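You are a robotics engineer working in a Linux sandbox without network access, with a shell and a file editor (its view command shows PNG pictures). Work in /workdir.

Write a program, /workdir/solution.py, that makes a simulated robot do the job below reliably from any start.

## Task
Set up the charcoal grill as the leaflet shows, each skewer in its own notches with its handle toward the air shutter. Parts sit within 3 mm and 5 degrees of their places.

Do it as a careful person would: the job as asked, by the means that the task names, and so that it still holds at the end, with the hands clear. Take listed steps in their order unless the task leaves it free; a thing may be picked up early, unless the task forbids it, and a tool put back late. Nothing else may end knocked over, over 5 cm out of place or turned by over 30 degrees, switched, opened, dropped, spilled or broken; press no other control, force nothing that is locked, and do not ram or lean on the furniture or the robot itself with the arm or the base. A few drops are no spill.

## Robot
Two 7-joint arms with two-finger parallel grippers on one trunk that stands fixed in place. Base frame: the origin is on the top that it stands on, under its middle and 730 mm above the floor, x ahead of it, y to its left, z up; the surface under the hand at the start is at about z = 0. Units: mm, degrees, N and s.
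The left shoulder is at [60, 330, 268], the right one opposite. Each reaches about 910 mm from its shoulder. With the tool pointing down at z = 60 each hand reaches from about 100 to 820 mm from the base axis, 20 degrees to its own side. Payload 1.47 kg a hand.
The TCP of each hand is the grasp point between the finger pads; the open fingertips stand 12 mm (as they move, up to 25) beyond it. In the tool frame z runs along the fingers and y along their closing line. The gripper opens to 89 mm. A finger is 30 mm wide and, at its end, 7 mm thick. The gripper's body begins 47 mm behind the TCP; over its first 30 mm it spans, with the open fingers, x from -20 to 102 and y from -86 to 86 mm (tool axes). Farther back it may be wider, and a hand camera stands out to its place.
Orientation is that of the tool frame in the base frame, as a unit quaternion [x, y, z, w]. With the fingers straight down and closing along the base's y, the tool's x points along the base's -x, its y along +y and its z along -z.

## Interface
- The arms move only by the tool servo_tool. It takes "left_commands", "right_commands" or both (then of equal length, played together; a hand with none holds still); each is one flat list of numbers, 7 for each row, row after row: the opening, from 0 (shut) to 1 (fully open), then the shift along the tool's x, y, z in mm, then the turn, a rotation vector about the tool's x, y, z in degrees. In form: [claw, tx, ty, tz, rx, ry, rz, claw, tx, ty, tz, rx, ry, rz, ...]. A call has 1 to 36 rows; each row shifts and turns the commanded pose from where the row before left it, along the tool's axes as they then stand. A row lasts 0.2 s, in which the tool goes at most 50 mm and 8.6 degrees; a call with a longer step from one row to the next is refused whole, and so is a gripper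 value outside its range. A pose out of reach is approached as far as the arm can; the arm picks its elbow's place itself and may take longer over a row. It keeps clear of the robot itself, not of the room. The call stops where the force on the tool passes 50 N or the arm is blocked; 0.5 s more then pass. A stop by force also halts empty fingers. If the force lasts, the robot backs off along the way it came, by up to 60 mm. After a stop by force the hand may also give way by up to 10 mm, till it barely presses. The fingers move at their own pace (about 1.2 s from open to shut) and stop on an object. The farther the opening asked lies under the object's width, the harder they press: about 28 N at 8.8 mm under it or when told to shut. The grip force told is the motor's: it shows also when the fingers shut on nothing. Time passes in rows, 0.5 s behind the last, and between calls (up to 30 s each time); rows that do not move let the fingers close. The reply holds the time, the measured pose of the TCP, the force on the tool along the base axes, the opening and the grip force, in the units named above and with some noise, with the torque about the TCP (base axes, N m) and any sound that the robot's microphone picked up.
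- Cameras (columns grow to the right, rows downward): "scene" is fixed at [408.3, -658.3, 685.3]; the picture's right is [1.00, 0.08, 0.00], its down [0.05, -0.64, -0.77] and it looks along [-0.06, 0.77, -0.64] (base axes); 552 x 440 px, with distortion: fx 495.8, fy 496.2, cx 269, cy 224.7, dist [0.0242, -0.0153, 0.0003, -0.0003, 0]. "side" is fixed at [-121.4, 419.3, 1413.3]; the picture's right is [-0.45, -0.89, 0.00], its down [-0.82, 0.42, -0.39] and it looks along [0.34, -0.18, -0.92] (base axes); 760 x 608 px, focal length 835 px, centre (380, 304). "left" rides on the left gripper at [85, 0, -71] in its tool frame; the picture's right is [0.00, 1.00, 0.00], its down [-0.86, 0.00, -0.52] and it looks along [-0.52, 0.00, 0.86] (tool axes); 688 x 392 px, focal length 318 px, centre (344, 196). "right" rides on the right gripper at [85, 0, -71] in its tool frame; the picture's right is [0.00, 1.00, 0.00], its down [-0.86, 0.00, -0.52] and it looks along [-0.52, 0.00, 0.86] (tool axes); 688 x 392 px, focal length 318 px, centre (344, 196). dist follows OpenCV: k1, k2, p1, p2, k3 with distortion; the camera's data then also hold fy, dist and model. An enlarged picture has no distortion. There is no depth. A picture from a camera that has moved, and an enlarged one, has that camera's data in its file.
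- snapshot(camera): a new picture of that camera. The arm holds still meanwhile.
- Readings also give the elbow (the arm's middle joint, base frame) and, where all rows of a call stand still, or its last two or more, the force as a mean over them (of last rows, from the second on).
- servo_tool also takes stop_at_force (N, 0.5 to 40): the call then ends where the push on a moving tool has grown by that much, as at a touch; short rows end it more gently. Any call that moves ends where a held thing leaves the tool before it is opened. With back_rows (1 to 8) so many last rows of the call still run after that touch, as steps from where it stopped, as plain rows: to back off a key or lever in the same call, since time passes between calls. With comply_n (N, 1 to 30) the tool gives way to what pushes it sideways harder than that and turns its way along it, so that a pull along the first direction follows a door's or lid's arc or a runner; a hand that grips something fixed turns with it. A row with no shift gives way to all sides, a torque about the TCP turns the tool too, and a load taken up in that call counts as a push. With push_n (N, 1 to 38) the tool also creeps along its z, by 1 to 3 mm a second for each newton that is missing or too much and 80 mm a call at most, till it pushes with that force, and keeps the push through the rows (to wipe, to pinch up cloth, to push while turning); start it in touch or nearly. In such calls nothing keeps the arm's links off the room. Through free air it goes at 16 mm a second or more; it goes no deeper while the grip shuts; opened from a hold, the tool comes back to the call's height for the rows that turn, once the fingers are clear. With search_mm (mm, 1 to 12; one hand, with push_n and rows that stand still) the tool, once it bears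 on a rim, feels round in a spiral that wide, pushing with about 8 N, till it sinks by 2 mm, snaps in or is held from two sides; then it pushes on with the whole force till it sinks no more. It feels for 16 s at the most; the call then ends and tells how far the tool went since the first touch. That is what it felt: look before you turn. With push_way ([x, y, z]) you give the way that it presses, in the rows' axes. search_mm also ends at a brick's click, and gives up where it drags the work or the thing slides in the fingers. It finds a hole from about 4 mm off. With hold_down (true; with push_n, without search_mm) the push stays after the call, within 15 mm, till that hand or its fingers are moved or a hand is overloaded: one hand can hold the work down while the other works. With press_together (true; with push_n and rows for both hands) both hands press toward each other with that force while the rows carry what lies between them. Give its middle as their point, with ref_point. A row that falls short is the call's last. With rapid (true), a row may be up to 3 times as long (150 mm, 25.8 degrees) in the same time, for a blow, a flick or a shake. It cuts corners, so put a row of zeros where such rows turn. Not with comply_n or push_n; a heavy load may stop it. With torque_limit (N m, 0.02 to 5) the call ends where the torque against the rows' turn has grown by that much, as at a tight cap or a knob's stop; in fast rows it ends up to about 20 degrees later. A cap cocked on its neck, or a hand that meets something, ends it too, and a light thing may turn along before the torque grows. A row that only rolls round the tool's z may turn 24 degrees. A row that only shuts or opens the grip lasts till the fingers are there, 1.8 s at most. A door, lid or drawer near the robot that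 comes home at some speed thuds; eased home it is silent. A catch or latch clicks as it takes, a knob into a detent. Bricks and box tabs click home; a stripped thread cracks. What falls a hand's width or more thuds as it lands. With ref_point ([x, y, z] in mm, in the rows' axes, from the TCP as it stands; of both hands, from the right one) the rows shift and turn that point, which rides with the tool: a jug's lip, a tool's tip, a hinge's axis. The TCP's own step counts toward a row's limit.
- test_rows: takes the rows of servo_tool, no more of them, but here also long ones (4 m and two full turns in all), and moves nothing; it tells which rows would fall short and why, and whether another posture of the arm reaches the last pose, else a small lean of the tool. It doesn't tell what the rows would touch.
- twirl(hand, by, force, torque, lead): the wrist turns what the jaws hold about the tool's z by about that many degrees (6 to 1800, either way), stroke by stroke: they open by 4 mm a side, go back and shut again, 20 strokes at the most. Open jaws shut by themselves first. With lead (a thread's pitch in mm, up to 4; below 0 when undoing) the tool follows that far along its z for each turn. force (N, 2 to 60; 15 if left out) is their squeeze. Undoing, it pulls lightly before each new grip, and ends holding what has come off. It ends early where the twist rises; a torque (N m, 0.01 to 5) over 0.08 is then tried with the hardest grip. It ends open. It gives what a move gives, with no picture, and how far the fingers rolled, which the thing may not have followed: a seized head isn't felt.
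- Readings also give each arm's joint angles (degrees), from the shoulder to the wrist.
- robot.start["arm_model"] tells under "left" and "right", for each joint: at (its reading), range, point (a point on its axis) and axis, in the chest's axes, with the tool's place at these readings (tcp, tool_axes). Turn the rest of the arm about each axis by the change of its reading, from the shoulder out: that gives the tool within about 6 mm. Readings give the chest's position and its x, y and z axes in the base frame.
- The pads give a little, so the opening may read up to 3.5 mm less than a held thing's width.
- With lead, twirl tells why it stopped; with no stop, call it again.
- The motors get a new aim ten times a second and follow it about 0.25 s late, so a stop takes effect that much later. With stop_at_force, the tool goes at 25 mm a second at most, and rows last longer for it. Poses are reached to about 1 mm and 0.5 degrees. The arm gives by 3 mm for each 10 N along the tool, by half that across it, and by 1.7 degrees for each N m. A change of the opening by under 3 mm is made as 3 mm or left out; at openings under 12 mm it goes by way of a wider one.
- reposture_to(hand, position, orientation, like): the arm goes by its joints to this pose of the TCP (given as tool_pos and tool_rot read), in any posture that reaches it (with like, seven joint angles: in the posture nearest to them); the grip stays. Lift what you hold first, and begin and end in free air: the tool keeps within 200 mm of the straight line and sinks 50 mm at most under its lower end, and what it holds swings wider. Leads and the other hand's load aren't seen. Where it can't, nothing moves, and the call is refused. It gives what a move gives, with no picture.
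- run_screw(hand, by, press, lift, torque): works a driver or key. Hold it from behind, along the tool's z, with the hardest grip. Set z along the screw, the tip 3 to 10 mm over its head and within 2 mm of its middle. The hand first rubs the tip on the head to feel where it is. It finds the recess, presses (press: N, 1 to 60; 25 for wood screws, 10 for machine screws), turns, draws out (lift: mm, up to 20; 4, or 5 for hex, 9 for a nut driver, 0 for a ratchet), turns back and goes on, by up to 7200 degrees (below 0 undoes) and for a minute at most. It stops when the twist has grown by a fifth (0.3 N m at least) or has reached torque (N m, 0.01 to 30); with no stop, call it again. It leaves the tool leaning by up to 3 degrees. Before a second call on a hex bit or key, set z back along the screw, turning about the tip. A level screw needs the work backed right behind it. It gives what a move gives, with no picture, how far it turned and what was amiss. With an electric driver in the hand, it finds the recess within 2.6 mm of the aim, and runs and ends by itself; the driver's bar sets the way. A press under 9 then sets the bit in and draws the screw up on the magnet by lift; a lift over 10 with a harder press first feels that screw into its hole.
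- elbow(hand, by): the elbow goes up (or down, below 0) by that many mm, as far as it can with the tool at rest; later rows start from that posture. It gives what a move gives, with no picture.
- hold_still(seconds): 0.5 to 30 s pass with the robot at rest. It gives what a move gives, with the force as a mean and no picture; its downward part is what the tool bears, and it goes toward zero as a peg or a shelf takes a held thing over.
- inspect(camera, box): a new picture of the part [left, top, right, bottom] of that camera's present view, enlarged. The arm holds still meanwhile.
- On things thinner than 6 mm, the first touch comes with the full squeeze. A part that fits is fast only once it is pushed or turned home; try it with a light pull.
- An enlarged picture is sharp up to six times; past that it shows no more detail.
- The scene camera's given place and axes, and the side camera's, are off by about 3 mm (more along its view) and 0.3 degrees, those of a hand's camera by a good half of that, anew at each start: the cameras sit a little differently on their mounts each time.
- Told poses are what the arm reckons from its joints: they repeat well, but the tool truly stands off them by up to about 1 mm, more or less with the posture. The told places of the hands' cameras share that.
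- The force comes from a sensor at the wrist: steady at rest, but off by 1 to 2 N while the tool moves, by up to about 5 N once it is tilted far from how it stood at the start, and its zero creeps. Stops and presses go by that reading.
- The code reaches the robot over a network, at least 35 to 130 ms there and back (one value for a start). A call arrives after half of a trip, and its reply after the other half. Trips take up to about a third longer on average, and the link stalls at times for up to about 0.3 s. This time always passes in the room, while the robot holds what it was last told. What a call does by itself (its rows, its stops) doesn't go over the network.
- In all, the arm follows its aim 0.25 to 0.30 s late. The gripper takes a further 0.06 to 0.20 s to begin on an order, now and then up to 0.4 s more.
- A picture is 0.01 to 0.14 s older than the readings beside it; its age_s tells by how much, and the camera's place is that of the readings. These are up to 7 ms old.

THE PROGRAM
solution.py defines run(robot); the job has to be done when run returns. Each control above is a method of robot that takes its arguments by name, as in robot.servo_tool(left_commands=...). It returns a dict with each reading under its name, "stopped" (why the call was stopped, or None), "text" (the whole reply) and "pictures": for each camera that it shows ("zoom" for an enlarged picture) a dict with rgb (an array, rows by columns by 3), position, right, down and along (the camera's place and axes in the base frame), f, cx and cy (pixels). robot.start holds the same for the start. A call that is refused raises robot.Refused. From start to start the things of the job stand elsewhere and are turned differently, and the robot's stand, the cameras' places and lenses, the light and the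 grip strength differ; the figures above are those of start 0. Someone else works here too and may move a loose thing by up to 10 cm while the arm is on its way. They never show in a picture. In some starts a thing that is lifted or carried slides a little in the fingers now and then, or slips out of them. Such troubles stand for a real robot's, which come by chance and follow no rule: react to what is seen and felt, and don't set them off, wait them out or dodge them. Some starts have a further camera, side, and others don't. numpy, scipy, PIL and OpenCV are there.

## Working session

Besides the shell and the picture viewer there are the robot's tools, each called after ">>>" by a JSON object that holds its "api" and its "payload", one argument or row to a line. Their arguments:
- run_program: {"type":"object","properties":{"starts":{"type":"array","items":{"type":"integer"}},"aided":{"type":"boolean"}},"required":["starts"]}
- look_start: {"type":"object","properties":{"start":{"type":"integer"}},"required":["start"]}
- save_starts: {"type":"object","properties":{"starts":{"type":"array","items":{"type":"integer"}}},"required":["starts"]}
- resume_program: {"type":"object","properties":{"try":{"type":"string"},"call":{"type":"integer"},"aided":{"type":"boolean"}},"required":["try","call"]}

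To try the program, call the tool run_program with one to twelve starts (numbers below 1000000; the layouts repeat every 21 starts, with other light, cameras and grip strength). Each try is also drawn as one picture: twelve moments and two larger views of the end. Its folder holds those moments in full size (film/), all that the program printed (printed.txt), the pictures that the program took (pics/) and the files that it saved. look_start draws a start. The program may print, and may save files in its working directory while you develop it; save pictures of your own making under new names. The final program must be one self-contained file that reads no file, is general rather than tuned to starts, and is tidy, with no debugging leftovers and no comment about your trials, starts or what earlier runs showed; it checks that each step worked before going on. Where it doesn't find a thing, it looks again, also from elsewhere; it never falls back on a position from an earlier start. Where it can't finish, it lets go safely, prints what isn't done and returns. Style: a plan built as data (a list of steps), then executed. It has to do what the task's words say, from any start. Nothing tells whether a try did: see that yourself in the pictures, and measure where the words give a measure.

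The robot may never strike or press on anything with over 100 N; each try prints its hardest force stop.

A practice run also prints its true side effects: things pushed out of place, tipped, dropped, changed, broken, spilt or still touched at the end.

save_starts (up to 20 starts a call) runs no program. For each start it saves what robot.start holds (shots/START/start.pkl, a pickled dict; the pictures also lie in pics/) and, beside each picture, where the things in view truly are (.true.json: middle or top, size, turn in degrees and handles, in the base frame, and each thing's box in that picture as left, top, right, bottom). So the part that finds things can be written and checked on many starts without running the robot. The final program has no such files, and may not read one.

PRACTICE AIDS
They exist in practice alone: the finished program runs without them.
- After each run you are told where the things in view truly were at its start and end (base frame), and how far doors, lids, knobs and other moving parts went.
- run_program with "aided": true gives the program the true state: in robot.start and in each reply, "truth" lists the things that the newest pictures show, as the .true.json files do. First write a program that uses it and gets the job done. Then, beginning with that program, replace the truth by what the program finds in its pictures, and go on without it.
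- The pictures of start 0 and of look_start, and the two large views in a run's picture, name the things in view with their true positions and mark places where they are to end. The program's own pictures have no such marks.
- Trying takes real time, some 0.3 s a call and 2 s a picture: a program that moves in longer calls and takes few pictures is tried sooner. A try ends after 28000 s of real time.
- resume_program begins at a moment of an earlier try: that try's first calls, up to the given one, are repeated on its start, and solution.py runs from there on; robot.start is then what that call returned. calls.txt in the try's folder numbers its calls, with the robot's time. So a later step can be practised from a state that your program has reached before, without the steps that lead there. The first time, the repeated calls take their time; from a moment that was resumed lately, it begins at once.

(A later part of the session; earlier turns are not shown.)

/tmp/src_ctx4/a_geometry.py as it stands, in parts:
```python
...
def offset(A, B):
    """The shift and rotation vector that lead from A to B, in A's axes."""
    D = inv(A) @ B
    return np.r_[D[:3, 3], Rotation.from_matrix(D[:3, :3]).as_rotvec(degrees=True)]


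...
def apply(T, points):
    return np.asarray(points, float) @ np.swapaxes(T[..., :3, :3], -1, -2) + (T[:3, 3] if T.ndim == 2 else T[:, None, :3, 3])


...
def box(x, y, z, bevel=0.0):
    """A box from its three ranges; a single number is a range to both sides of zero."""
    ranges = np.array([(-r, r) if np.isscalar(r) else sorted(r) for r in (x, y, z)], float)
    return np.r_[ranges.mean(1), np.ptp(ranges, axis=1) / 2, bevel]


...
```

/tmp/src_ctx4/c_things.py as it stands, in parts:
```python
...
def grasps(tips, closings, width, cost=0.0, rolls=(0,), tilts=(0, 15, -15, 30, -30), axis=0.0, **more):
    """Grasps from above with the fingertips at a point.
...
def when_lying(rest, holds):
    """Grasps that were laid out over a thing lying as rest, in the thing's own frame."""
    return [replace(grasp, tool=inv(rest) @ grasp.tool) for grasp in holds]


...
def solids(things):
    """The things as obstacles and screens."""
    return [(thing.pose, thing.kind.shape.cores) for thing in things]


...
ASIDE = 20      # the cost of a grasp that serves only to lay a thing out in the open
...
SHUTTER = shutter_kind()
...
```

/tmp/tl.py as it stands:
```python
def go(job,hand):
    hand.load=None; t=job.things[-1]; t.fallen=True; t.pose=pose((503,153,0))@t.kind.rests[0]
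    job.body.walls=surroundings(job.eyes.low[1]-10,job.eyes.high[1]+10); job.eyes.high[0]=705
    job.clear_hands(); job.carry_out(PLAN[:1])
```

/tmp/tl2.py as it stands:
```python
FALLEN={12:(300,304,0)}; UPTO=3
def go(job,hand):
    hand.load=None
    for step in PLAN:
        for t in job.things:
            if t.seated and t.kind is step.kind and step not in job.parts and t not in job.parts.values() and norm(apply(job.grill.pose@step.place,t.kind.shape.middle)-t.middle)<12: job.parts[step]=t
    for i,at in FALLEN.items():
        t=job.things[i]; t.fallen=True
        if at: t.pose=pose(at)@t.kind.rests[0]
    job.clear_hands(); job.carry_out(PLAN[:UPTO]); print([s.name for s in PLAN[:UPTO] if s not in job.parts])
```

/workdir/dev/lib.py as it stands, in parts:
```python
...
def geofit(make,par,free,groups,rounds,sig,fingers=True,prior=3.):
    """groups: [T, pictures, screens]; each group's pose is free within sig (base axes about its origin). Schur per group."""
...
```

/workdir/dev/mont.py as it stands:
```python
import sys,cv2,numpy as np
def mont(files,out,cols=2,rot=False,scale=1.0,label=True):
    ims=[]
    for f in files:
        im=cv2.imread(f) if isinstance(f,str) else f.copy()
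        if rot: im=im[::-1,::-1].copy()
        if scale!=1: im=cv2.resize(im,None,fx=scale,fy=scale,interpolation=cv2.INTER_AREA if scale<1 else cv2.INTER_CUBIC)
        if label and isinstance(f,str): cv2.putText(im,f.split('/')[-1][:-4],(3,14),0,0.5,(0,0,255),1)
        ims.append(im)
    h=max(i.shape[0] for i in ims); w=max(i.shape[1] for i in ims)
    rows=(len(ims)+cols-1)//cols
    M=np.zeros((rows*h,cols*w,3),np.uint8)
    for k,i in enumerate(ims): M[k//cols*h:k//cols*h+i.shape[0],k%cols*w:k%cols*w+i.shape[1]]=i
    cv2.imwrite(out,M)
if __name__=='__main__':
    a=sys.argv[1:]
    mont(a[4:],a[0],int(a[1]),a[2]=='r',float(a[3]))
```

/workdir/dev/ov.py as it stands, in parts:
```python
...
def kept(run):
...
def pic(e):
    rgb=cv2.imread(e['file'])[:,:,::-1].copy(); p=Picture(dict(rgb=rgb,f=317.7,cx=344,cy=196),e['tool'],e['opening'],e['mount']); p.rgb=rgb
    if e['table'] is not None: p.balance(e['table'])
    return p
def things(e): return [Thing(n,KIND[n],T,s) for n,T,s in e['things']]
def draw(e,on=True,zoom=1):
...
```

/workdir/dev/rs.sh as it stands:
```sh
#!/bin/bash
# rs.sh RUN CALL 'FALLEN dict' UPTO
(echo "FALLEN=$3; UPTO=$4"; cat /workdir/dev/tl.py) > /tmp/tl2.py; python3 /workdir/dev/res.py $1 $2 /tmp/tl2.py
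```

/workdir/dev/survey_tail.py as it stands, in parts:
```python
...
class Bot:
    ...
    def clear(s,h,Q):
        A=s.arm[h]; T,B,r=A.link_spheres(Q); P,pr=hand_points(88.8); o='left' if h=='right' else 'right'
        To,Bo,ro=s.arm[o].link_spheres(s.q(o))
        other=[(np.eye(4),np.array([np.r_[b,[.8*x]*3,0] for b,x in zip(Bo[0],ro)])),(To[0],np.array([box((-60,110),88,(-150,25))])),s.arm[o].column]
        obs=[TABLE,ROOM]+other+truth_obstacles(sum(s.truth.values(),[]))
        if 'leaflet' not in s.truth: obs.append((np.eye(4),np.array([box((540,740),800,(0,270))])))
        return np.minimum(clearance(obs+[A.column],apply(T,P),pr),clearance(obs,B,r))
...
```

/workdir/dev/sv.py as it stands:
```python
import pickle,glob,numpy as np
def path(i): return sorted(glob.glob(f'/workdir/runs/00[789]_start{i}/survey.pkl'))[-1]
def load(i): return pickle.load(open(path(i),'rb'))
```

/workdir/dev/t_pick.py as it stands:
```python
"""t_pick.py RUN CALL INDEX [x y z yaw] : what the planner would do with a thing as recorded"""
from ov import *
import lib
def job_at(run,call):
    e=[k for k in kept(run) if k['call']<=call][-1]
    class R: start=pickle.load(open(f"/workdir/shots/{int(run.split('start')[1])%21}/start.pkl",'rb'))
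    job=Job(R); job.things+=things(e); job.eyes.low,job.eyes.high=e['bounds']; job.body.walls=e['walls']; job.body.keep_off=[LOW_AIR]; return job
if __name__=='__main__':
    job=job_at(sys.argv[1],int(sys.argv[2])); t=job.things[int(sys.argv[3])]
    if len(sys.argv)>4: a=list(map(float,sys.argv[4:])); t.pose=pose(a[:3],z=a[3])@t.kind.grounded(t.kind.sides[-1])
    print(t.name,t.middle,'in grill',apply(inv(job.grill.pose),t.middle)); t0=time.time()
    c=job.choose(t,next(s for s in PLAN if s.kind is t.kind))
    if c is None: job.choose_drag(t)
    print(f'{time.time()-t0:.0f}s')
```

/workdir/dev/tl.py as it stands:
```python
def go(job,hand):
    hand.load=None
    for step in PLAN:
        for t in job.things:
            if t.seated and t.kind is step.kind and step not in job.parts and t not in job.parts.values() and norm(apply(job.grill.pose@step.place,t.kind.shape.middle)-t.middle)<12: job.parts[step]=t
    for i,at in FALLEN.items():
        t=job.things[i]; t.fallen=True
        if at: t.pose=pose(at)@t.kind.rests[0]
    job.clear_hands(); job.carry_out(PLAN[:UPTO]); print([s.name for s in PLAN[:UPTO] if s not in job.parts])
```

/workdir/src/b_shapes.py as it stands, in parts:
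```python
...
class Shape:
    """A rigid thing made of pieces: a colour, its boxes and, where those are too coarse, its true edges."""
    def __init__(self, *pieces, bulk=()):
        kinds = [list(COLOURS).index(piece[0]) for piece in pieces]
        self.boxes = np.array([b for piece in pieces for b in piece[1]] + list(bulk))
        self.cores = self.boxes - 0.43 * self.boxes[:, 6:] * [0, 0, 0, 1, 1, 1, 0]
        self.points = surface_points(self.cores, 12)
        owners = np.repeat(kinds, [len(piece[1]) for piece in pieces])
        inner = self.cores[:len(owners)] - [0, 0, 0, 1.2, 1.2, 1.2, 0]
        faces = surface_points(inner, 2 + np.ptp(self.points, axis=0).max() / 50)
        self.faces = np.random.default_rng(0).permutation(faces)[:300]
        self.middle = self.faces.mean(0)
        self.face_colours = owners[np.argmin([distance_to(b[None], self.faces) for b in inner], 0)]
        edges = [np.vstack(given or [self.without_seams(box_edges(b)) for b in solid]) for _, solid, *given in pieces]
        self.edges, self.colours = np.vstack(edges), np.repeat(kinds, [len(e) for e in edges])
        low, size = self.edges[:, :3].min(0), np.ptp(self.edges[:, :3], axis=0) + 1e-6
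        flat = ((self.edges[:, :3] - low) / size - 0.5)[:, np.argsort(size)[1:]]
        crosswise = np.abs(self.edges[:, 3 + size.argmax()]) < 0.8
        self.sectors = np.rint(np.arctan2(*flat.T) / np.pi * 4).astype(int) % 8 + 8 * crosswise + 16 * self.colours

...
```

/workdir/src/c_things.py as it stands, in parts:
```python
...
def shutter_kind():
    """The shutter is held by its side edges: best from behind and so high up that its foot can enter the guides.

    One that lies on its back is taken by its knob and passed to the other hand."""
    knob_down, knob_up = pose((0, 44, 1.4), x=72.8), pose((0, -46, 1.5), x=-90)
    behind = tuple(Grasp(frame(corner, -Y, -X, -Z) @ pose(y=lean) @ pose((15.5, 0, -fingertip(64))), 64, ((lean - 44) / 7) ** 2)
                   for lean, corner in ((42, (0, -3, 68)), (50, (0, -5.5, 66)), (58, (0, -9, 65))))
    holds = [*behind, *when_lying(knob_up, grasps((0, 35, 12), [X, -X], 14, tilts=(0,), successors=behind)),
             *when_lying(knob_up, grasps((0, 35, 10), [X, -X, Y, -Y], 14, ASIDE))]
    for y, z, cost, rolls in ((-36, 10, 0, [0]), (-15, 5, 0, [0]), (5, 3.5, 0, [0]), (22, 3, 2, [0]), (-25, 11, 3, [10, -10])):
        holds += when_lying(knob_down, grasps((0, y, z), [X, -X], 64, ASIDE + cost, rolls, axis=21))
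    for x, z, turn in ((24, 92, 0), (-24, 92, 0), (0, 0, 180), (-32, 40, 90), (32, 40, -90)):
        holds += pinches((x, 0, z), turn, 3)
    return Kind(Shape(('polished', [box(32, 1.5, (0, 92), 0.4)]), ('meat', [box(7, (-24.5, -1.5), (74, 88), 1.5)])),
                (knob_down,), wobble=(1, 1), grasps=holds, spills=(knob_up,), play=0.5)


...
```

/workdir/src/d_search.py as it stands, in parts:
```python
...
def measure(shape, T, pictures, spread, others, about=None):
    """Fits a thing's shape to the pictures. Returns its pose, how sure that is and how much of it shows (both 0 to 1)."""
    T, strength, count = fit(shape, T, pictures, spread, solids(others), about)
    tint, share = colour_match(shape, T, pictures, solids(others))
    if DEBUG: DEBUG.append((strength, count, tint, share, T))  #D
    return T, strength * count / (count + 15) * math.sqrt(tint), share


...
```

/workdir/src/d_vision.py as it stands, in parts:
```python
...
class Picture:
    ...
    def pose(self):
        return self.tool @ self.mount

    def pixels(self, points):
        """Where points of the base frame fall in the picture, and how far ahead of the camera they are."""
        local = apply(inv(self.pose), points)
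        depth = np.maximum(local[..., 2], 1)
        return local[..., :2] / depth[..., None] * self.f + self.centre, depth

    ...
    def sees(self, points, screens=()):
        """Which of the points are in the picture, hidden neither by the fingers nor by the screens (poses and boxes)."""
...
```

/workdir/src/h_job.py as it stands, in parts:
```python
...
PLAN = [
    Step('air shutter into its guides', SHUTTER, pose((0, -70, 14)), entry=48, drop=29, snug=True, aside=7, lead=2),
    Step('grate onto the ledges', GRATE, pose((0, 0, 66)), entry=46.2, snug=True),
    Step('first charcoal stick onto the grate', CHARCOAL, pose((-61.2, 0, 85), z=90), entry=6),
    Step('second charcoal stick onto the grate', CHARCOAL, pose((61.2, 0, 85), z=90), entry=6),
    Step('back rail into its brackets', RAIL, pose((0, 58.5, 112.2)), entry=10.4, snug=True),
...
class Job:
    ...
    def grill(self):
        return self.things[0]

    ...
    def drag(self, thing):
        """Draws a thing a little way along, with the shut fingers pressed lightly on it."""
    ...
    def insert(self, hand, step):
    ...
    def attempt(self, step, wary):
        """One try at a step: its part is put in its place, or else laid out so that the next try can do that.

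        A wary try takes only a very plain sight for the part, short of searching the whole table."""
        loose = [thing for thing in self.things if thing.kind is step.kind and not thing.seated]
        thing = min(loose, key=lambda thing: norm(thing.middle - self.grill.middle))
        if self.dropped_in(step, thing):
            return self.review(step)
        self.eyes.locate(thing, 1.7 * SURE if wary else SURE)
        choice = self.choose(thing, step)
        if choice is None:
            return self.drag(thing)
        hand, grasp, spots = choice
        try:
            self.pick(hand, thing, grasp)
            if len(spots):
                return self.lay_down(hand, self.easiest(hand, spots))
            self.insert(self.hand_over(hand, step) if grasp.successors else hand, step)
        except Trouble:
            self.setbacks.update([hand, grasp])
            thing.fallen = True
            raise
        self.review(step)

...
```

>>> {"api": "resume_program", "payload": {
  "try": "035_start24",
  "call": 365
}}

```text
start 24: the program ran to its end; ended at 653 s after 1 calls; force stops 0; side effects: none; picture: runs/037_start24/film.png
truly, at the start (base frame, mm): clay table grill middle [291.0, 243.0, 62.0], turned -94.0 degrees; iron fire grate middle [117.0, 562.0, 16.0], turned -146.0 degrees; air shutter middle [401.0, -239.0, 4.0], turned 66.0 degrees; notched rail middle [303.0, 609.0, 20.0], turned -93.0 degrees; charcoal stick middle [490.0, -126.0, 13.0], turned -94.0 degrees; notched rail middle [450.0, 591.0, 12.0], turned 72.0 degrees; charcoal stick middle [645.0, -76.0, 13.0], turned -100.0 degrees; chicken skewer middle [462.0, 265.0, 13.0], turned -3.0 degrees; pepper skewer middle [141.0, 53.0, 13.0], turned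 161.0 degrees; meatball skewer middle [572.0, 7.0, 13.0], turned -8.0 degrees; skewer plate middle [295.0, -60.0, 5.0], turned -90.0 degrees; shutter stand middle [445.0, 15.0, 20.0], turned -90.0 degrees; leaflet middle [632.0, 394.0, 133.0], turned -84.0 degrees
truly, at the end (base frame, mm): clay table grill middle [291.0, 243.0, 62.0], turned -94.0 degrees; iron fire grate middle [293.0, 245.0, 82.0], turned 86.0 degrees; air shutter middle [214.0, 248.0, 60.0], turned -94.0 degrees; notched rail middle [303.0, 609.0, 20.0], turned -93.0 degrees; charcoal stick middle [265.0, 306.0, 84.0], turned -93.0 degrees; notched rail middle [450.0, 591.0, 12.0], turned 72.0 degrees; charcoal stick middle [645.0, -76.0, 13.0], turned -100.0 degrees; chicken skewer middle [462.0, 265.0, 13.0], turned -3.0 degrees; pepper skewer middle [141.0, 53.0, 13.0], turned 161.0 degrees; meatball skewer middle [572.0, 7.0, 13.0], turned -8.0 degrees; leaflet middle [632.0, 394.0, 133.0], turned -84.0 degrees; rail holder middle [327.0, 608.0, 9.0], turned -93.0 degrees; shutter stand middle [445.0, 15.0, 20.0], turned -90.0 degrees
 _run(robot)
         ~~~~^^^^^^^
  File "solution.py", line 2036, in _run
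    go(job,next(h for h in b.hands if h.name==E['hand']))
    ~~^^^^^^^^^^^^^^^^^^^^^^^^^^^^^^^^^^^^^^^^^^^^^^^^^^^
  File "solution.py", line 2046, in go
    job.clear_hands(); job.carry_out(PLAN[:UPTO]); print([s.name for s in PLAN[:UPTO] if s not in job.parts])
                       ~~~~~~~~~~~~~^^^^^^^^^^^^^
  File "solution.py", line 1973, in carry_out
    self.attempt(step, wary=failures % 3 == 2)
    ~~~~~~~~~~~~^^^^^^^^^^^^^^^^^^^^^^^^^^^^^^
  File "solution.py", line 1942, in attempt
    thing = min(loose, key=lambda thing: norm(thing.middle - self.grill.middle))
ValueError: min() iterable argument is empty
```

```bash
cd /workdir; cut -c1-170 runs/037_start24/log.txt | head -70
```

```text
[366 0s] Traceback (most recent call last):
  File "solution.py", line 2016, in run
    try: _run(robot)
         ~~~~^^^^^^^
  File "solution.py", line 2036, in _run
    go(job,next(h for h in b.hands if h.name==E['hand']))
    ~~^^^^^^^^^^^^^^^^^^^^^^^^^^^^^^^^^^^^^^^^^^^^^^^^^^^
  File "solution.py", line 2046, in go
    job.clear_hands(); job.carry_out(PLAN[:UPTO]); print([s.name for s in PLAN[:UPTO] if s not in job.parts])
                       ~~~~~~~~~~~~~^^^^^^^^^^^^^
  File "solution.py", line 1973, in carry_out
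    self.attempt(step, wary=failures % 3 == 2)
    ~~~~~~~~~~~~^^^^^^^^^^^^^^^^^^^^^^^^^^^^^^
  File "solution.py", line 1942, in attempt
    thing = min(loose, key=lambda thing: norm(thing.middle - self.grill.middle))
ValueError: min() iterable argument is empty

[366 0s] cpu 0.32
```

```bash
cd /workdir; cat > /tmp/q1.py <<'E'
import sys; sys.path.insert(0,'/workdir/dev')
from t_pick import *
job=job_at('035_start24',365)
for step in PLAN[:2]:
  for t in job.things:
    if t.kind is step.kind: print(t.name,t.seated,offset(job.grill.pose@step.place,t.pose), norm(apply(job.grill.pose@step.place,t.kind.shape.middle)-t.middle), t.kind.shape.middle)
E
dev/py /tmp/q1.py
```

```text
air shutter True [ 0.   -0.01  0.   -0.    0.   -0.  ] 0.01214094697576068 [ 0.36 -1.14 52.08]
grate True [  0.  -0.   0.   0.   0. 180.] 16.274785746751093 [8.13 0.23 4.56]
```

```bash
cd /workdir; python3 - <<'E'
import sys; sys.path.insert(0,'/workdir/dev'); from ed import *
sub('shapes','''        self.faces = np.random.default_rng(0).permutation(faces)[:300]
        self.middle = self.faces.mean(0)
''','''        self.faces, self.middle = np.random.default_rng(0).permutation(faces)[:300], faces.mean(0)
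''')
E
dev/py /tmp/q1.py; dev/rs.sh 035_start24 365 '{12:(300,304,0)}' 3
```

```text
air shutter True [ 0.   -0.01  0.   -0.    0.   -0.  ] 0.012140946975760727 [-0.   -1.27 49.42]
grate True [  0.  -0.   0.   0.   0. 180.] 2.237927638478769e-13 [0.   0.   4.56]
2045 lines
call 365
```

>>> {"api": "resume_program", "payload": {
  "try": "035_start24",
  "call": 365
}}

```text
start 24: the program ran to its end; ended at 976 s after 181 calls; force stops 0; side effects: none; picture: runs/038_start24/film.png
truly, at the start (base frame, mm): clay table grill middle [291.0, 243.0, 62.0], turned -94.0 degrees; iron fire grate middle [117.0, 562.0, 16.0], turned -146.0 degrees; air shutter middle [401.0, -239.0, 4.0], turned 66.0 degrees; notched rail middle [303.0, 609.0, 20.0], turned -93.0 degrees; charcoal stick middle [490.0, -126.0, 13.0], turned -94.0 degrees; notched rail middle [450.0, 591.0, 12.0], turned 72.0 degrees; charcoal stick middle [645.0, -76.0, 13.0], turned -100.0 degrees; chicken skewer middle [462.0, 265.0, 13.0], turned -3.0 degrees; pepper skewer middle [141.0, 53.0, 13.0], turned 161.0 degrees; meatball skewer middle [572.0, 7.0, 13.0], turned -8.0 degrees; skewer plate middle [295.0, -60.0, 5.0], turned -90.0 degrees; shutter stand middle [445.0, 15.0, 20.0], turned -90.0 degrees; leaflet middle [632.0, 394.0, 133.0], turned -84.0 degrees
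truly, at the end (base frame, mm): clay table grill middle [291.0, 243.0, 62.0], turned -94.0 degrees; iron fire grate middle [293.0, 245.0, 82.0], turned 86.0 degrees; air shutter middle [214.0, 248.0, 60.0], turned -94.0 degrees; notched rail middle [303.0, 609.0, 20.0], turned -93.0 degrees; charcoal stick middle [578.0, -192.0, 13.0], turned -60.0 degrees; notched rail middle [450.0, 591.0, 12.0], turned 72.0 degrees; charcoal stick middle [299.0, 304.0, 84.0], turned 86.0 degrees; chicken skewer middle [462.0, 265.0, 13.0], turned -3.0 degrees; pepper skewer middle [141.0, 53.0, 13.0], turned 161.0 degrees; meatball skewer middle [572.0, 7.0, 13.0], turned -8.0 degrees; leaflet middle [632.0, 394.0, 133.0], turned -84.0 degrees; rail holder middle [327.0, 608.0, 9.0], turned -93.0 degrees; shutter stand middle [445.0, 15.0, 20.0], turned -90.0 degrees
[]
```

```bash
cd /workdir; cut -c1-170 runs/038_start24/log.txt | head -70
```

```text
[373 662s] dropped in? [ 1.61  0.01  0.12 -0.03 -0.01  0.13] 0.06
[379 669s] seen charcoal stick [266.  306.7  86.5] -2.9 up [ 0.   -0.05  1.  ] 0.15
[379 669s] drag [22.25 11.4   0.  ] left 76 1.14 7
[383 683s] from above [-1.08 -0.99 -0.03  0.04  0.   -0.41]
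[387 689s] before grasp [ 0.    0.11 -0.02  0.08 -0.   -0.21] 0.21
[390 698s] touched [-1.65 -0.51  1.78  0.   -0.17 -0.34] [ 0.8 -0.5  0.3]
[391 700s] dragged [ 22.66  11.57 -10.94] [ 0.8 -0.4 -0.3]
[400 714s] dropped in? [-3.9   1.27 -1.62  0.05  0.01  0.04] 0.05
[406 721s] seen charcoal stick [267.5 308.7  84.3] -3.2 up [-0.  0.  1.] 0.19
[406 721s] drag [ 20.89 -13.73   0.  ] right 0 0.36 7
[413 740s] refused it found no way there; nothing moved
[416 750s] from above [ 0. -0.  0. -0.  0. -0.]
[420 756s] before grasp [ 0.54  0.6  -0.02  0.02  0.   -0.04] 0.12
[425 766s] touched [ 0.82 -0.26  0.66  0.   -0.02  0.13] [-0.2  0.   1. ]
[426 768s] dragged [ 20.49 -12.97  -6.26] [0.  0.  0.2]
[442 796s] dropped in? [-0.17  0.75 -0.86  0.    0.04  0.13] 0.04
[448 804s] seen charcoal stick [271.6 301.5  92.1] 173.6 up [ 0.   -0.05  1.  ] 0.14
[461 827s] seen charcoal stick [266.6 302.3  85. ] 175.3 up [-0.   -0.03  1.  ] 0.15
[461 827s] choose charcoal stick left 0 0 cost inf pick [14.4 14.3] put [0.5 0.4]
[461 827s] stage right 110 [ 580. -192.   13.] 27.27
[471 849s] from above [ 0.  0.  0. -0.  0. -0.]
[475 854s] before grasp [ 0.07 -0.14  0.04 -0.19 -0.    0.1 ] 0.18
[480 860s] at grasp [ 0.16 -0.03  0.69 -0.16 -0.1   0.37]
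[483 864s] squeeze [20.5, 20.9] 84.5
[486 868s] in hand [-0.23 -0.45 -0.09] [ 0.15  0.2  -0.1 ] 0.14 0.14 [ 0.1  0.3 -0.3]
[492 884s] laid [ 0.63 -0.37  2.34 -0.1   0.06 -0.01]
[503 902s] seen charcoal stick [644.3 -76.9  13.7] 170.1 up [0. 0. 1.] 0.33
[503 902s] choose charcoal stick right 0 0 cost 0.4 pick [0.2 0. ] put [0.5 0.4]
[508 911s] from above [ 0.01 -0.03 -0.08  0.04  0.    0.19]
[512 920s] before grasp [-0.28  0.33 -0.05  0.    0.    0.02] 0.35
[514 923s] at grasp [-0.25 -0.2   0.68  0.03  0.07 -0.25]
[517 927s] squeeze [20.9, 21.4] 26.4
[520 930s] in hand [ 0.08 -0.17  0.19] [-0.14 -0.52 -0.09] 0.29 0.3 [-0.1  0.1 -0.2]
[524 938s] in hand [-0.14  0.27 -0.1 ] [-0.14 -0.52 -0.09] 0.2 0.2 [-0.1 -0.2  0. ]
[524 938s] grill [ 0.28  0.03  0.29  0.01  0.05 -0.15] 0.36
[527 943s] in hand [-0.25  0.24  0.06] [-0.14 -0.52 -0.09] 0.14 0.16 [ 0.  -0.3  0.1]
[527 943s] grill [ 0.3   0.01 -0.04  0.01 -0.04  0.02] 0.36
[528 944s] entry [ 0.08  0.2  -0.05 -0.12 -0.2   0.08] [-0.3 -0.2 -0.1] [ 0.01 -0.02  0.03]
[529 947s] lowered [ 0.34  0.51  0.05  0.12 -0.11 -0.33] [0.1 0.7 2.1] [-0.09 -0.02  0.03]
[545 976s] PLACED first charcoal stick onto the grate [ 0.15 -0.25  0.14  0.04 -0.04 -0.46] 0.25 1.0
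[545 976s]   still air shutter into its guides [ 0.27 -0.19  0.1   1.17  0.13  0.07] 0.19 0.86
[545 976s]   still grate onto the ledges [ 1.31  1.99 -0.51 -0.35 -0.03 -0.01] 0.19 0.92
[545 976s] cpu 31.33
```

```bash
cd /workdir; sed -n 23,33p runs/035_start26/log.txt | cut -c1-170; grep -n snapshot runs/035_start26/calls.txt | awk -F: '$1>95 && $1<125' | cut -c1-100;  grep -n snapshot runs/035_start25/calls.txt | awk -F: '$1>490 && $1<525' | cut -c1-100; dev/rs.sh 035_start26 $(grep snapshot runs/035_start26/calls.txt | awk '$1>100{print $1; exit}') '{13:(523,178,0)}' 1
```

```text
[96 196s] DROP air shutter [523. 178. 183.] 6.88
[100 202s] squeeze [18.6, 18.7] 0.0
[100 202s] TROUBLE the air shutter slipped out of the fingers
[116 228s] seen air shutter [436. 113.  21.] up [-0.02 -0.98  0.19] 0.03 | true ([736.0, 65.0, 13.0], 149.0, 90) 304
[134 300s] seen air shutter [ 281. -126.   23.] up [-0.08  0.94  0.32] 0.06 | true ([736.0, 65.0, 13.0], 149.0, 90) 493
[147 336s] seen air shutter [255.   1.   9.] up [-0.   -1.   -0.01] 0.06 | true ([736.0, 65.0, 13.0], 149.0, 90) 485
[192 425s] seen air shutter [271.   1.   9.] up [-0.02 -1.   -0.04] 0.07 | true ([736.0, 65.0, 13.0], 149.0, 90) 470
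[205 477s] seen air shutter [257.  -1.  11.] up [ 0.05 -1.   -0.03] 0.06 | true ([736.0, 65.0, 13.0], 149.0, 90) 484
[212 504s] seen air shutter [ 204. -139.   12.] up [ 0.04 -1.   -0.  ] 0.07 | true ([736.0, 65.0, 13.0], 149.0, 90) 570
[212 504s] TROUBLE the air shutter is not to be seen
[218 525s] seen air shutter [449. 106.  15.] up [-0.01  0.95  0.3 ] 0.04 | true ([736.0, 65.0, 13.0], 149.0, 90) 290
113:113 224.7 s snapshot
116:116 228.4 s snapshot
119:119 244.3 s snapshot
122:122 249.3 s snapshot
508:508 873.2 s snapshot
512:512 880.6 s snapshot
515:515 886.1 s snapshot
518:518 890.8 s snapshot
521:521 897.5 s snapshot
524:524 901.0 s snapshot
2045 lines
call 113
```

>>> {"api": "resume_program", "payload": {
  "try": "035_start26",
  "call": 113
}}

```text
start 26: the program ran to its end; ended at 2347 s after 946 calls; force stops 0; side effects: none; picture: runs/039_start26/film.png
truly, at the start (base frame, mm): clay table grill middle [296.0, 256.0, 62.0], turned -91.0 degrees; iron fire grate middle [158.0, 588.0, 16.0], turned 100.0 degrees; air shutter middle [522.0, 180.0, 4.0], turned 4.0 degrees; notched rail middle [257.0, 643.0, 12.0], turned -84.0 degrees; charcoal stick middle [588.0, 65.0, 13.0], turned -20.0 degrees; notched rail middle [438.0, 279.0, 12.0], turned 92.0 degrees; charcoal stick middle [551.0, -89.0, 13.0], turned -80.0 degrees; chicken skewer middle [356.0, -127.0, 13.0], turned -173.0 degrees; pepper skewer middle [250.0, -177.0, 22.0], turned -142.0 degrees; meatball skewer middle [173.0, 11.0, 24.0], turned 119.0 degrees; shutter stand middle [445.0, 15.0, 20.0], turned -90.0 degrees; skewer plate middle [238.0, -72.0, 5.0], turned -88.0 degrees; leaflet middle [622.0, 529.0, 133.0], turned -82.0 degrees; rail holder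 middle [375.0, 550.0, 9.0], turned -90.0 degrees
truly, at the end (base frame, mm): clay table grill middle [296.0, 256.0, 62.0], turned -91.0 degrees; iron fire grate middle [158.0, 588.0, 16.0], turned 100.0 degrees; air shutter middle [739.0, 71.0, 13.0], turned 147.0 degrees; notched rail middle [257.0, 643.0, 12.0], turned -84.0 degrees; charcoal stick middle [588.0, 65.0, 13.0], turned -20.0 degrees; notched rail middle [438.0, 279.0, 12.0], turned 92.0 degrees; charcoal stick middle [551.0, -89.0, 13.0], turned -80.0 degrees; chicken skewer middle [356.0, -127.0, 13.0], turned -173.0 degrees; pepper skewer middle [250.0, -177.0, 22.0], turned -142.0 degrees; meatball skewer middle [173.0, 11.0, 24.0], turned 119.0 degrees; shutter stand middle [445.0, 15.0, 20.0], turned -90.0 degrees
air shutter into its guides: the fingers missed the air shutter
air shutter into its guides: the fingers missed the air shutter
air shutter into its guides: the fingers missed the air shutter
air shutter into its guides: the fingers missed the air shutter
air shutter into its guides: the fingers missed the air shutter
air shutter into its guides: the fingers missed the air shutter
air shutter into its guides: the fingers missed the air shutter
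air shutter into its guides: the fingers missed the air shutter
air shutter into its guides: the fingers missed the air shutter
air shutter into its guides: the fingers missed the air shutter
air shutter into its guides: the fingers missed the air shutter
air shutter into its guides: the fingers missed the air shutter
['air shutter into its guides']
```

```bash
cd /workdir; cut -c1-170 runs/039_start26/log.txt | head -70; dev/rs.sh 035_start25 508 '{11:(404,59,0)}' 4
```

```text
[120 232s] seen air shutter [634.  269.9  84.7] -173.7 up [-0.05  0.52 -0.85] 0.09
[133 292s] seen air shutter [216.2  -0.8   9.1] -87.7 up [ 0.06 -1.    0.  ] 0.06
[178 381s] seen air shutter [219.7  -0.6   3.2] 91.8 up [-0.09  0.96  0.27] 0.08
[191 435s] seen air shutter [307.8   2.1   8.7] 91.6 up [-0.01 -1.    0.01] 0.06
[197 458s] seen air shutter [ 311.5 -143.1   10.3] 91.8 up [ 0.07 -1.   -0.03] 0.08
[210 495s] seen air shutter [ 203.3 -177.8    8. ] 0.8 up [ 0.04 -1.    0.03] 0.05
[232 555s] seen air shutter [760.9 104.2   0.5] 148.5 up [-0.01 -1.   -0.01] 0.21
[232 555s] choose air shutter left 0 0 cost inf pick [ inf 10.9] put [0.5 0.5]
[232 555s] stage right 24 [ 483.   -231.84    1.5 ] 22.1
[245 582s] from above [-0. -0.  0.  0.  0.  0.]
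[249 591s] before grasp [-0.28  0.15 -0.82  0.48 -0.12  0.08] 0.12
[254 597s] at grasp [-0.21 -0.13  0.23 -0.06 -0.23  0.2 ]
[257 601s] squeeze [23.9, 24.0] 18.0
[257 601s] TROUBLE the fingers missed the air shutter
[277 637s] seen air shutter [761.1 105.4   0.7] 148.4 up [-0.01 -1.   -0.01] 0.21
[277 637s] choose air shutter left 24 0 cost 25.2 pick [13.3 12.9] put [1.5 1.5]
[277 637s] stage left 24 [534.  168.    1.5] 26.59
[283 653s] from above [ 0. -0. -0.  0. -0. -0.]
[287 662s] before grasp [-0.07 -0.2  -0.15  0.06 -0.11  0.06] 0.16
[292 668s] at grasp [0.25 0.15 0.36 0.03 0.47 0.45]
[295 672s] squeeze [24.1, 24.0] 18.0
[295 672s] TROUBLE the fingers missed the air shutter
[307 692s] seen air shutter [762.5 105.4   0.7] 148.0 up [-0.02 -1.   -0.01] 0.21
[319 727s] seen air shutter [762.3 105.3   0.8] 147.8 up [-0.01 -1.   -0.01] 0.21
[325 734s] seen air shutter [762.5 105.4   0.8] 148.0 up [-0.02 -1.   -0.02] 0.22
[384 870s] seen air shutter [220.2   1.5  13.9] 93.1 up [0.   0.97 0.22] 0.07
[390 892s] seen air shutter [219.   -1.   11.2] -86.9 up [ 0.08 -1.   -0.04] 0.06
[397 915s] seen air shutter [ 206.6 -177.5    6.6] -179.1 up [-0.09  0.93  0.36] 0.06
[406 942s] choose air shutter left 24 0 cost 29.1 pick [15.2 13.9] put [1.5 1.5]
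[406 942s] stage right 24 [ 483.   -231.84    1.5 ] 30.1
[419 983s] from above [ 0. -0.  0.  0.  0. -0.]
[423 993s] before grasp [-0.59  0.19 -0.59  0.54 -0.1  -0.  ] 0.13
[428 999s] at grasp [ 0.11 -0.17 -0.06 -0.03 -0.06 -0.23]
[431 1002s] squeeze [24.2, 24.0] 18.0
[431 1002s] TROUBLE the fingers missed the air shutter
[451 1037s] seen air shutter [762.9 106.1   0.9] 147.8 up [-0.01 -1.   -0.01] 0.22
[451 1037s] choose air shutter left 24 0 cost 31.1 pick [16.2 15.9] put [2.5 2.5]
[451 1037s] stage left 24 [534.  168.    1.5] 34.47
[457 1052s] from above [ 0.  0.  0.  0. -0. -0.]
[461 1061s] before grasp [-0.19 -0.14 -0.19  0.27 -0.19  0.21] 0.14
[466 1068s] at grasp [ 0.49 -0.01  0.1   0.38  0.02  0.02]
[469 1071s] squeeze [24.0, 23.4] 18.0
[469 1071s] TROUBLE the fingers missed the air shutter
[481 1091s] seen air shutter [763.5 106.3   1.1] 147.6 up [-0.01 -1.   -0.01] 0.22
[481 1091s] choose air shutter left 24 0 cost 35.0 pick [18.1 17. ] put [2.5 2.5]
[481 1091s] stage right 24 [ 483.   -231.84    1.5 ] 38.2
[495 1118s] from above [ 0. -0.  0. -0. -0. -0.]
[499 1127s] before grasp [ 0.25  0.18  0.13  0.39 -0.28  0.1 ] 0.13
[504 1134s] at grasp [-0.93  0.5  -0.46 -0.14 -0.03 -0.12]
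[507 1138s] squeeze [23.7, 23.3] 18.0
[507 1138s] TROUBLE the fingers missed the air shutter
[527 1171s] seen air shutter [764.1 106.5   1. ] 147.6 up [-0.01 -1.   -0.02] 0.21
[539 1189s] seen air shutter [763.5 106.4   0.8] 147.3 up [-0.01 -1.   -0.01] 0.21
[545 1201s] seen air shutter [764.2 106.7   0.8] 147.5 up [-0.01 -1.   -0.01] 0.22
[605 1334s] seen air shutter [307.3   1.3   8.7] -87.6 up [-0.01  0.96  0.29] 0.06
[611 1357s] seen air shutter [272.7  32.7   8.3] -177.8 up [ 0.01 -1.    0.02] 0.06
[617 1379s] seen air shutter [ 282.  -175.2    7.2] -173.8 up [-0.04  0.95  0.31] 0.06
[626 1406s] choose air shutter left 24 0 cost 37.0 pick [19.1 19. ] put [3.5 3.5]
[626 1406s] stage left 24 [534.  168.    1.5] 42.39
[631 1436s] from above [ 0. -0. -0. -0. -0.  0.]
[635 1445s] before grasp [ 0.12  0.16  0.04  0.38 -0.15  0.08] 0.15
[640 1452s] at grasp [-0.17 -1.31  0.12  0.1   0.1  -0.1 ]
[643 1455s] squeeze [23.4, 23.8] 18.0
[643 1455s] TROUBLE the fingers missed the air shutter
[655 1475s] seen air shutter [763.6 106.    0.8] 147.3 up [-0.01 -1.   -0.01] 0.21
[655 1475s] choose air shutter left 24 0 cost 41.0 pick [21. 20.] put [3.5 3.5]
[655 1475s] stage right 24 [ 483.   -231.84    1.5 ] 46.21
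[668 1504s] from above [-0.  0.  0. -0.  0.  0.]
[672 1512s] before grasp [-0.29 -0.17 -0.33  0.29 -0.3   0.13] 0.13
[676 1518s] at grasp [ 0.37 -0.18  0.   -0.2  -0.29 -0.09]
2045 lines
call 508
```

>>> {"api": "resume_program", "payload": {
  "try": "035_start25",
  "call": 508
}}

```text
start 25: the program ran to its end; ended at 1056 s after 110 calls; force stops 0; side effects: grill grate was dropped, not set down; grill coal1 was dropped, not set down; grill shutter was dropped, not set down; grill coal0 was dropped, not set down; picture: runs/040_start25/film.png
truly, at the start (base frame, mm): clay table grill middle [298.0, 271.0, 62.0], turned -161.0 degrees; air shutter middle [611.0, 153.0, 4.0], turned -55.0 degrees; notched rail middle [380.0, 582.0, 20.0], turned -83.0 degrees; charcoal stick middle [544.0, 5.0, 13.0], turned 168.0 degrees; notched rail middle [428.0, 588.0, 20.0], turned -83.0 degrees; charcoal stick middle [417.0, -267.0, 13.0], turned -172.0 degrees; chicken skewer middle [296.0, -222.0, 13.0], turned 92.0 degrees; pepper skewer middle [302.0, 102.0, 13.0], turned 97.0 degrees; meatball skewer middle [208.0, -28.0, 21.0], turned -78.0 degrees; shutter stand middle [445.0, 15.0, 20.0], turned -90.0 degrees; leaflet middle [584.0, 555.0, 133.0], turned -91.0 degrees; skewer plate middle [237.0, -91.0, 5.0], turned -78.0 degrees; rail holder middle [404.0, 585.0, 9.0], turned -83.0 degrees
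truly, at the end (base frame, mm): clay table grill middle [298.0, 271.0, 62.0], turned -161.0 degrees; iron fire grate middle [298.0, 267.0, 82.0], turned -161.0 degrees; air shutter middle [273.0, 345.0, 60.0], turned -161.0 degrees; notched rail middle [380.0, 582.0, 20.0], turned -83.0 degrees; charcoal stick middle [358.0, 287.0, 84.0], turned -161.0 degrees; notched rail middle [428.0, 588.0, 20.0], turned -83.0 degrees; charcoal stick middle [241.0, 248.0, 84.0], turned -161.0 degrees; chicken skewer middle [296.0, -222.0, 13.0], turned 92.0 degrees; pepper skewer middle [293.0, 111.0, 13.0], turned 124.0 degrees; meatball skewer middle [208.0, -28.0, 21.0], turned -78.0 degrees; shutter stand middle [448.0, 5.0, 20.0], turned -86.0 degrees; skewer plate middle [237.0, -91.0, 5.0], turned -78.0 degrees
[]
```

```bash
cd /workdir; cut -c1-170 runs/040_start25/log.txt | head -70
```

```text
[516 883s] seen charcoal stick [326.3 142.9  31.5] -161.5 up [0.   0.64 0.77] 0.02
[529 906s] seen charcoal stick [344.  176.7  12.8] 111.6 up [-0.    0.02  1.  ] 0.25
[529 906s] seen pepper skewer [280.4 103.1  12.8] 125.3 up [-0.    0.01  1.  ] 0.4
[529 906s] choose charcoal stick left 0 0 cost inf pick [13.1 13.2] put [0.8 0.4]
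[529 906s] stage left 112 [580.  48.  13.] 26.21
[532 912s] from above [ 0.14 -0.15  0.12  0.03 -0.   -0.09]
[536 920s] before grasp [-0.15  0.08  0.27 -0.24  0.    0.14] 0.17
[540 925s] at grasp [ 0.2  -0.42 -0.07 -0.27 -0.01 -0.33]
[543 929s] squeeze [26.7, 27.5] 84.0
[546 932s] in hand [0.37 0.37 0.25] [ 0.27 -0.4  -0.01] 0.2 0.2 [-0.2  0.1 -1.3]
[553 951s] laid [ 0.67 -0.62  1.07  0.24 -0.16 -0.34]
[563 968s] seen charcoal stick [579.2  48.7  13. ] 149.7 up [-0.  0.  1.] 0.38
[563 968s] choose charcoal stick right 5 0 cost 0.4 pick [0. 0.] put [0.8 0.4]
[576 989s] from above [-0.07 -0.33  0.02 -0.   -0.    0.11]
[580 998s] before grasp [-0.02 -0.09  0.05  0.03 -0.   -0.05] 0.32
[583 1002s] at grasp [ 0.73  0.79 -0.33  0.09 -0.16  0.24]
[586 1006s] squeeze [27.7, 28.1] 26.4
[589 1009s] in hand [-0.36 -0.13  0.06] [ 0.74 -0.23 -0.16] 0.26 0.26 [-0.7  1.2 -0.8]
[593 1016s] in hand [-0.8  -0.58 -0.46] [ 0.74 -0.23 -0.16] 0.2 0.18 [-0.5  1.3 -0.5]
[593 1016s] grill [ 0.29  0.   -0.37 -0.    0.    0.07] 0.32
[596 1021s] in hand [-0.54 -0.56 -0.43] [ 0.74 -0.23 -0.16] 0.13 0.14 [-0.4  1.4 -0.5]
[596 1021s] grill [ 0.25  0.01  0.1   0.   -0.01  0.01] 0.25
[601 1026s] entry [-0.12 -0.18 -1.69  0.03 -0.18 -0.22] [-0.7  1.4 -0.7] [-0.2  -0.1   0.01]
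[602 1028s] lowered [ 0.32 -0.21  1.41  0.01 -0.29  0.25] [0.7 1.4 2.6] [-0.22  0.01  0.03]
[618 1056s] PLACED second charcoal stick onto the grate [ 0.54  0.13 -0.06  0.03 -0.03  0.08] 0.27 1.0
[618 1056s]   still air shutter into its guides [-0.27 -0.82  0.41  0.37 -0.08  0.03] 0.14 1.0
[618 1056s]   still grate onto the ledges [ 0.51 -0.44 -0.58  0.12  0.08  0.19] 0.2 0.84
[618 1056s]   still first charcoal stick onto the grate [ 0.23 -1.24 -0.25 -0.04  0.01 -0.32] 0.28 1.0
[618 1056s] cpu 12.52
```

```bash
cd /workdir; cat > /tmp/q8.py <<'E'
import sys; sys.path.insert(0,'/workdir/dev')
from ov import *
K=kept('039_start26'); ims=[]
for c in (249,287,423):
    e=min(K,key=lambda e:abs(e['call']-c)); p=pic(e); t=things(e)[13]
    x,y=(p.pixels(apply(t.pose,[[0,-12,81]]))[0][0]*3).astype(int)
    for on in (False,True):
        ims.append(cv2.copyMakeBorder(draw(e,on,3),300,300,300,300,0)[y+120:y+480,x+60:x+540])
mont([ims[i] for i in (0,2,4,1,3,5)],'v/a.png',3)
E
dev/py /tmp/q8.py
```

```text
(no output)
```

View /workdir/v/a.png

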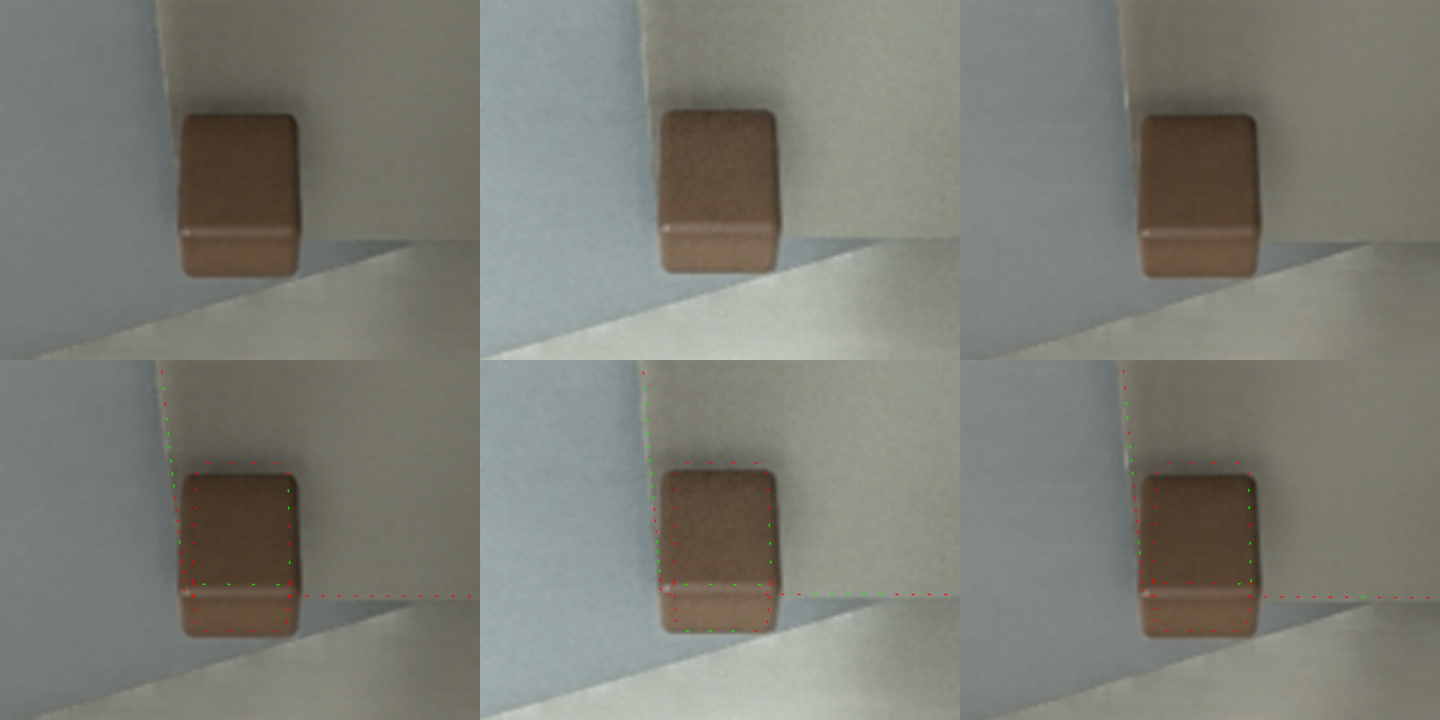

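```bash
cd /workdir; sed -n '/^def geofit/,$p' dev/lib.py | tail -14; cat > /tmp/q9.py <<'E'
import sys; sys.path.insert(0,'/workdir/dev')
from ov import *
def make(p): return Shape(('polished', [box(32, 1.5, (0, 92), 0.4)]), ('meat', [box(p['w'], (-p['d'], -1.5), (p['z0'], p['z1']), p['b'])]))
groups=[]
for run in ('039_start26','034_start21','034_start22','035_start25','035_start24','032_start100','032_start101','032_start103'):
    for e in kept(run):
        th=things(e)
        if len(th)<14 or e['load'] is not None: continue
        t=th[13]; p=pic(e); k=apply(t.pose,[0,-12,81])
        if norm(p.pose[:3,3]-k)<330 and p.sees(k[None],solids(th[:1]))[0] and (t.seated or t.pose[2,1]<-.9):
            T,s,_=measure(SHUTTER.shape,t.pose,[p],(1.5,1.5,1,.5,.5,.5),th[:13])
            if s>.1: groups.append([T,[p],solids(th[:13])])
print(len(groups))
r=geofit(make,dict(w=7.01,d=24.51,z0=72.4,z1=90.1,b=1.5),['w','d','z0','z1'],groups[::2][:70],(1,.6,.4,.4),(1.5,1.5,1.5,1,1,1)); print(r if not isinstance(r,tuple) else r[0])
E
dev/py /tmp/q9.py 2>&1 | tail -8
```

```text
                t=Traces(p,S,T,scr,max(2,2*tol))
                if not len(t.index): continue
                e,v,w=t.nearest(tol); sl=t.sides@T[:3,:3]; E=S.edges[t.index]; Pl=apply(inv(T),t.points)
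                o=(unit(Pl-E[:,:3])*sl).sum(1)
                J=np.c_[np.array([(d[t.index,:3]*sl).sum(1)+d[t.index,12]*o for d in D]).reshape(n,len(e)).T,t.rates(about)]
                Hg+=J.T@(w[:,None]*J); bg+=J.T@(w*e); Q.append(v.mean())
            A=inv(Hg[n:,n:]+np.diag(sig[:6]**-2.)); r=bg[n:]-mv[gi]/sig[:6]**2; B=Hg[:n,n:]
            H+=Hg[:n,:n]-B@A@B.T; b+=bg[:n]-B@A@r; keep.append((A,B,r,about))
        x=np.linalg.solve(H,b) if n else np.zeros(0)
        for k,d in zip(free,x): par[k]+=d
        for gi,(A,B,r,about) in enumerate(keep):
            mv[gi]+=A@(r-B.T@x); groups[gi][0]=about@nudge(mv[gi])@inv(about)@T0[gi]
    if n: print(' '.join(f'{k}={par[k]:.2f}({s:.2f})' for k,s in zip(free,np.sqrt(np.diag(inv(H))))))
    print('quality',np.mean(Q).round(3),'moved mean',np.mean(mv,0),'sd',np.std(mv,0))
229
w=6.74(0.12) d=23.63(0.19) z0=72.52(0.20) z1=90.28(0.19)
quality 0.348 moved mean [-0.05 -0.02 -0.01 -0.03 -0.05  0.02] sd [0.25 0.15 0.16 0.12 0.17 0.11]
None
```

```bash
cd /workdir; python3 - <<'E'
import sys; sys.path.insert(0,'/workdir/dev'); from ed import *
sub('things',"box(7, (-24.5, -1.5), (74, 88), 1.5)","box(7, (-24, -1.5), (72.4, 90.4), 1.5)")
sub('things',"*when_lying(knob_up, grasps((0, 35, 10), [X, -X, Y, -Y], 14, ASIDE))]","*when_lying(knob_up, grasps((0, 35, 10), [X, -X], 14, ASIDE) + grasps((0, 35.4, 10), [Y, -Y], 18, ASIDE))]")
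sub('job','''        if choice is None:
            return self.drag(thing)
''','''        if choice is None or self.setbacks[choice[1]] > 2:
            self.setbacks.clear()
            return self.drag(thing)
''')
E
dev/rs.sh 039_start26 232 '{13:None}' 1; sed -n '228,236p' runs/039_start26/calls.txt
```

```text
2046 lines
call 232
228 551.7 s hold_still
229 551.8 s snapshot
230 553.6 s reposture_to
231 554.9 s hold_still
232 555.0 s snapshot
233 560.1 s reposture_to
234 562.3 s reposture_to
235 563.8 s reposture_to
236 566.1 s reposture_to
```

>>> {"api": "resume_program", "payload": {
  "try": "039_start26",
  "call": 232
}}

```text
start 26: the program ran to its end; ended at 779 s after 125 calls; force stops 0; side effects: none; picture: runs/041_start26/film.png
truly, at the start (base frame, mm): clay table grill middle [296.0, 256.0, 62.0], turned -91.0 degrees; iron fire grate middle [158.0, 588.0, 16.0], turned 100.0 degrees; air shutter middle [522.0, 180.0, 4.0], turned 4.0 degrees; notched rail middle [257.0, 643.0, 12.0], turned -84.0 degrees; charcoal stick middle [588.0, 65.0, 13.0], turned -20.0 degrees; notched rail middle [438.0, 279.0, 12.0], turned 92.0 degrees; charcoal stick middle [551.0, -89.0, 13.0], turned -80.0 degrees; chicken skewer middle [356.0, -127.0, 13.0], turned -173.0 degrees; pepper skewer middle [250.0, -177.0, 22.0], turned -142.0 degrees; meatball skewer middle [173.0, 11.0, 24.0], turned 119.0 degrees; shutter stand middle [445.0, 15.0, 20.0], turned -90.0 degrees; skewer plate middle [238.0, -72.0, 5.0], turned -88.0 degrees; leaflet middle [622.0, 529.0, 133.0], turned -82.0 degrees; rail holder middle [375.0, 550.0, 9.0], turned -90.0 degrees
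truly, at the end (base frame, mm): clay table grill middle [296.0, 256.0, 62.0], turned -91.0 degrees; iron fire grate middle [158.0, 588.0, 16.0], turned 100.0 degrees; air shutter middle [218.0, 258.0, 60.0], turned -91.0 degrees; notched rail middle [257.0, 643.0, 12.0], turned -84.0 degrees; charcoal stick middle [588.0, 65.0, 13.0], turned -20.0 degrees; notched rail middle [438.0, 279.0, 12.0], turned 92.0 degrees; charcoal stick middle [551.0, -89.0, 13.0], turned -80.0 degrees; chicken skewer middle [356.0, -127.0, 13.0], turned -173.0 degrees; pepper skewer middle [250.0, -177.0, 22.0], turned -142.0 degrees; meatball skewer middle [173.0, 11.0, 24.0], turned 119.0 degrees; shutter stand middle [445.0, 15.0, 20.0], turned -90.0 degrees; rail holder middle [375.0, 550.0, 9.0], turned -90.0 degrees; skewer plate middle [238.0, -72.0, 5.0], turned -88.0 degrees
[]
```

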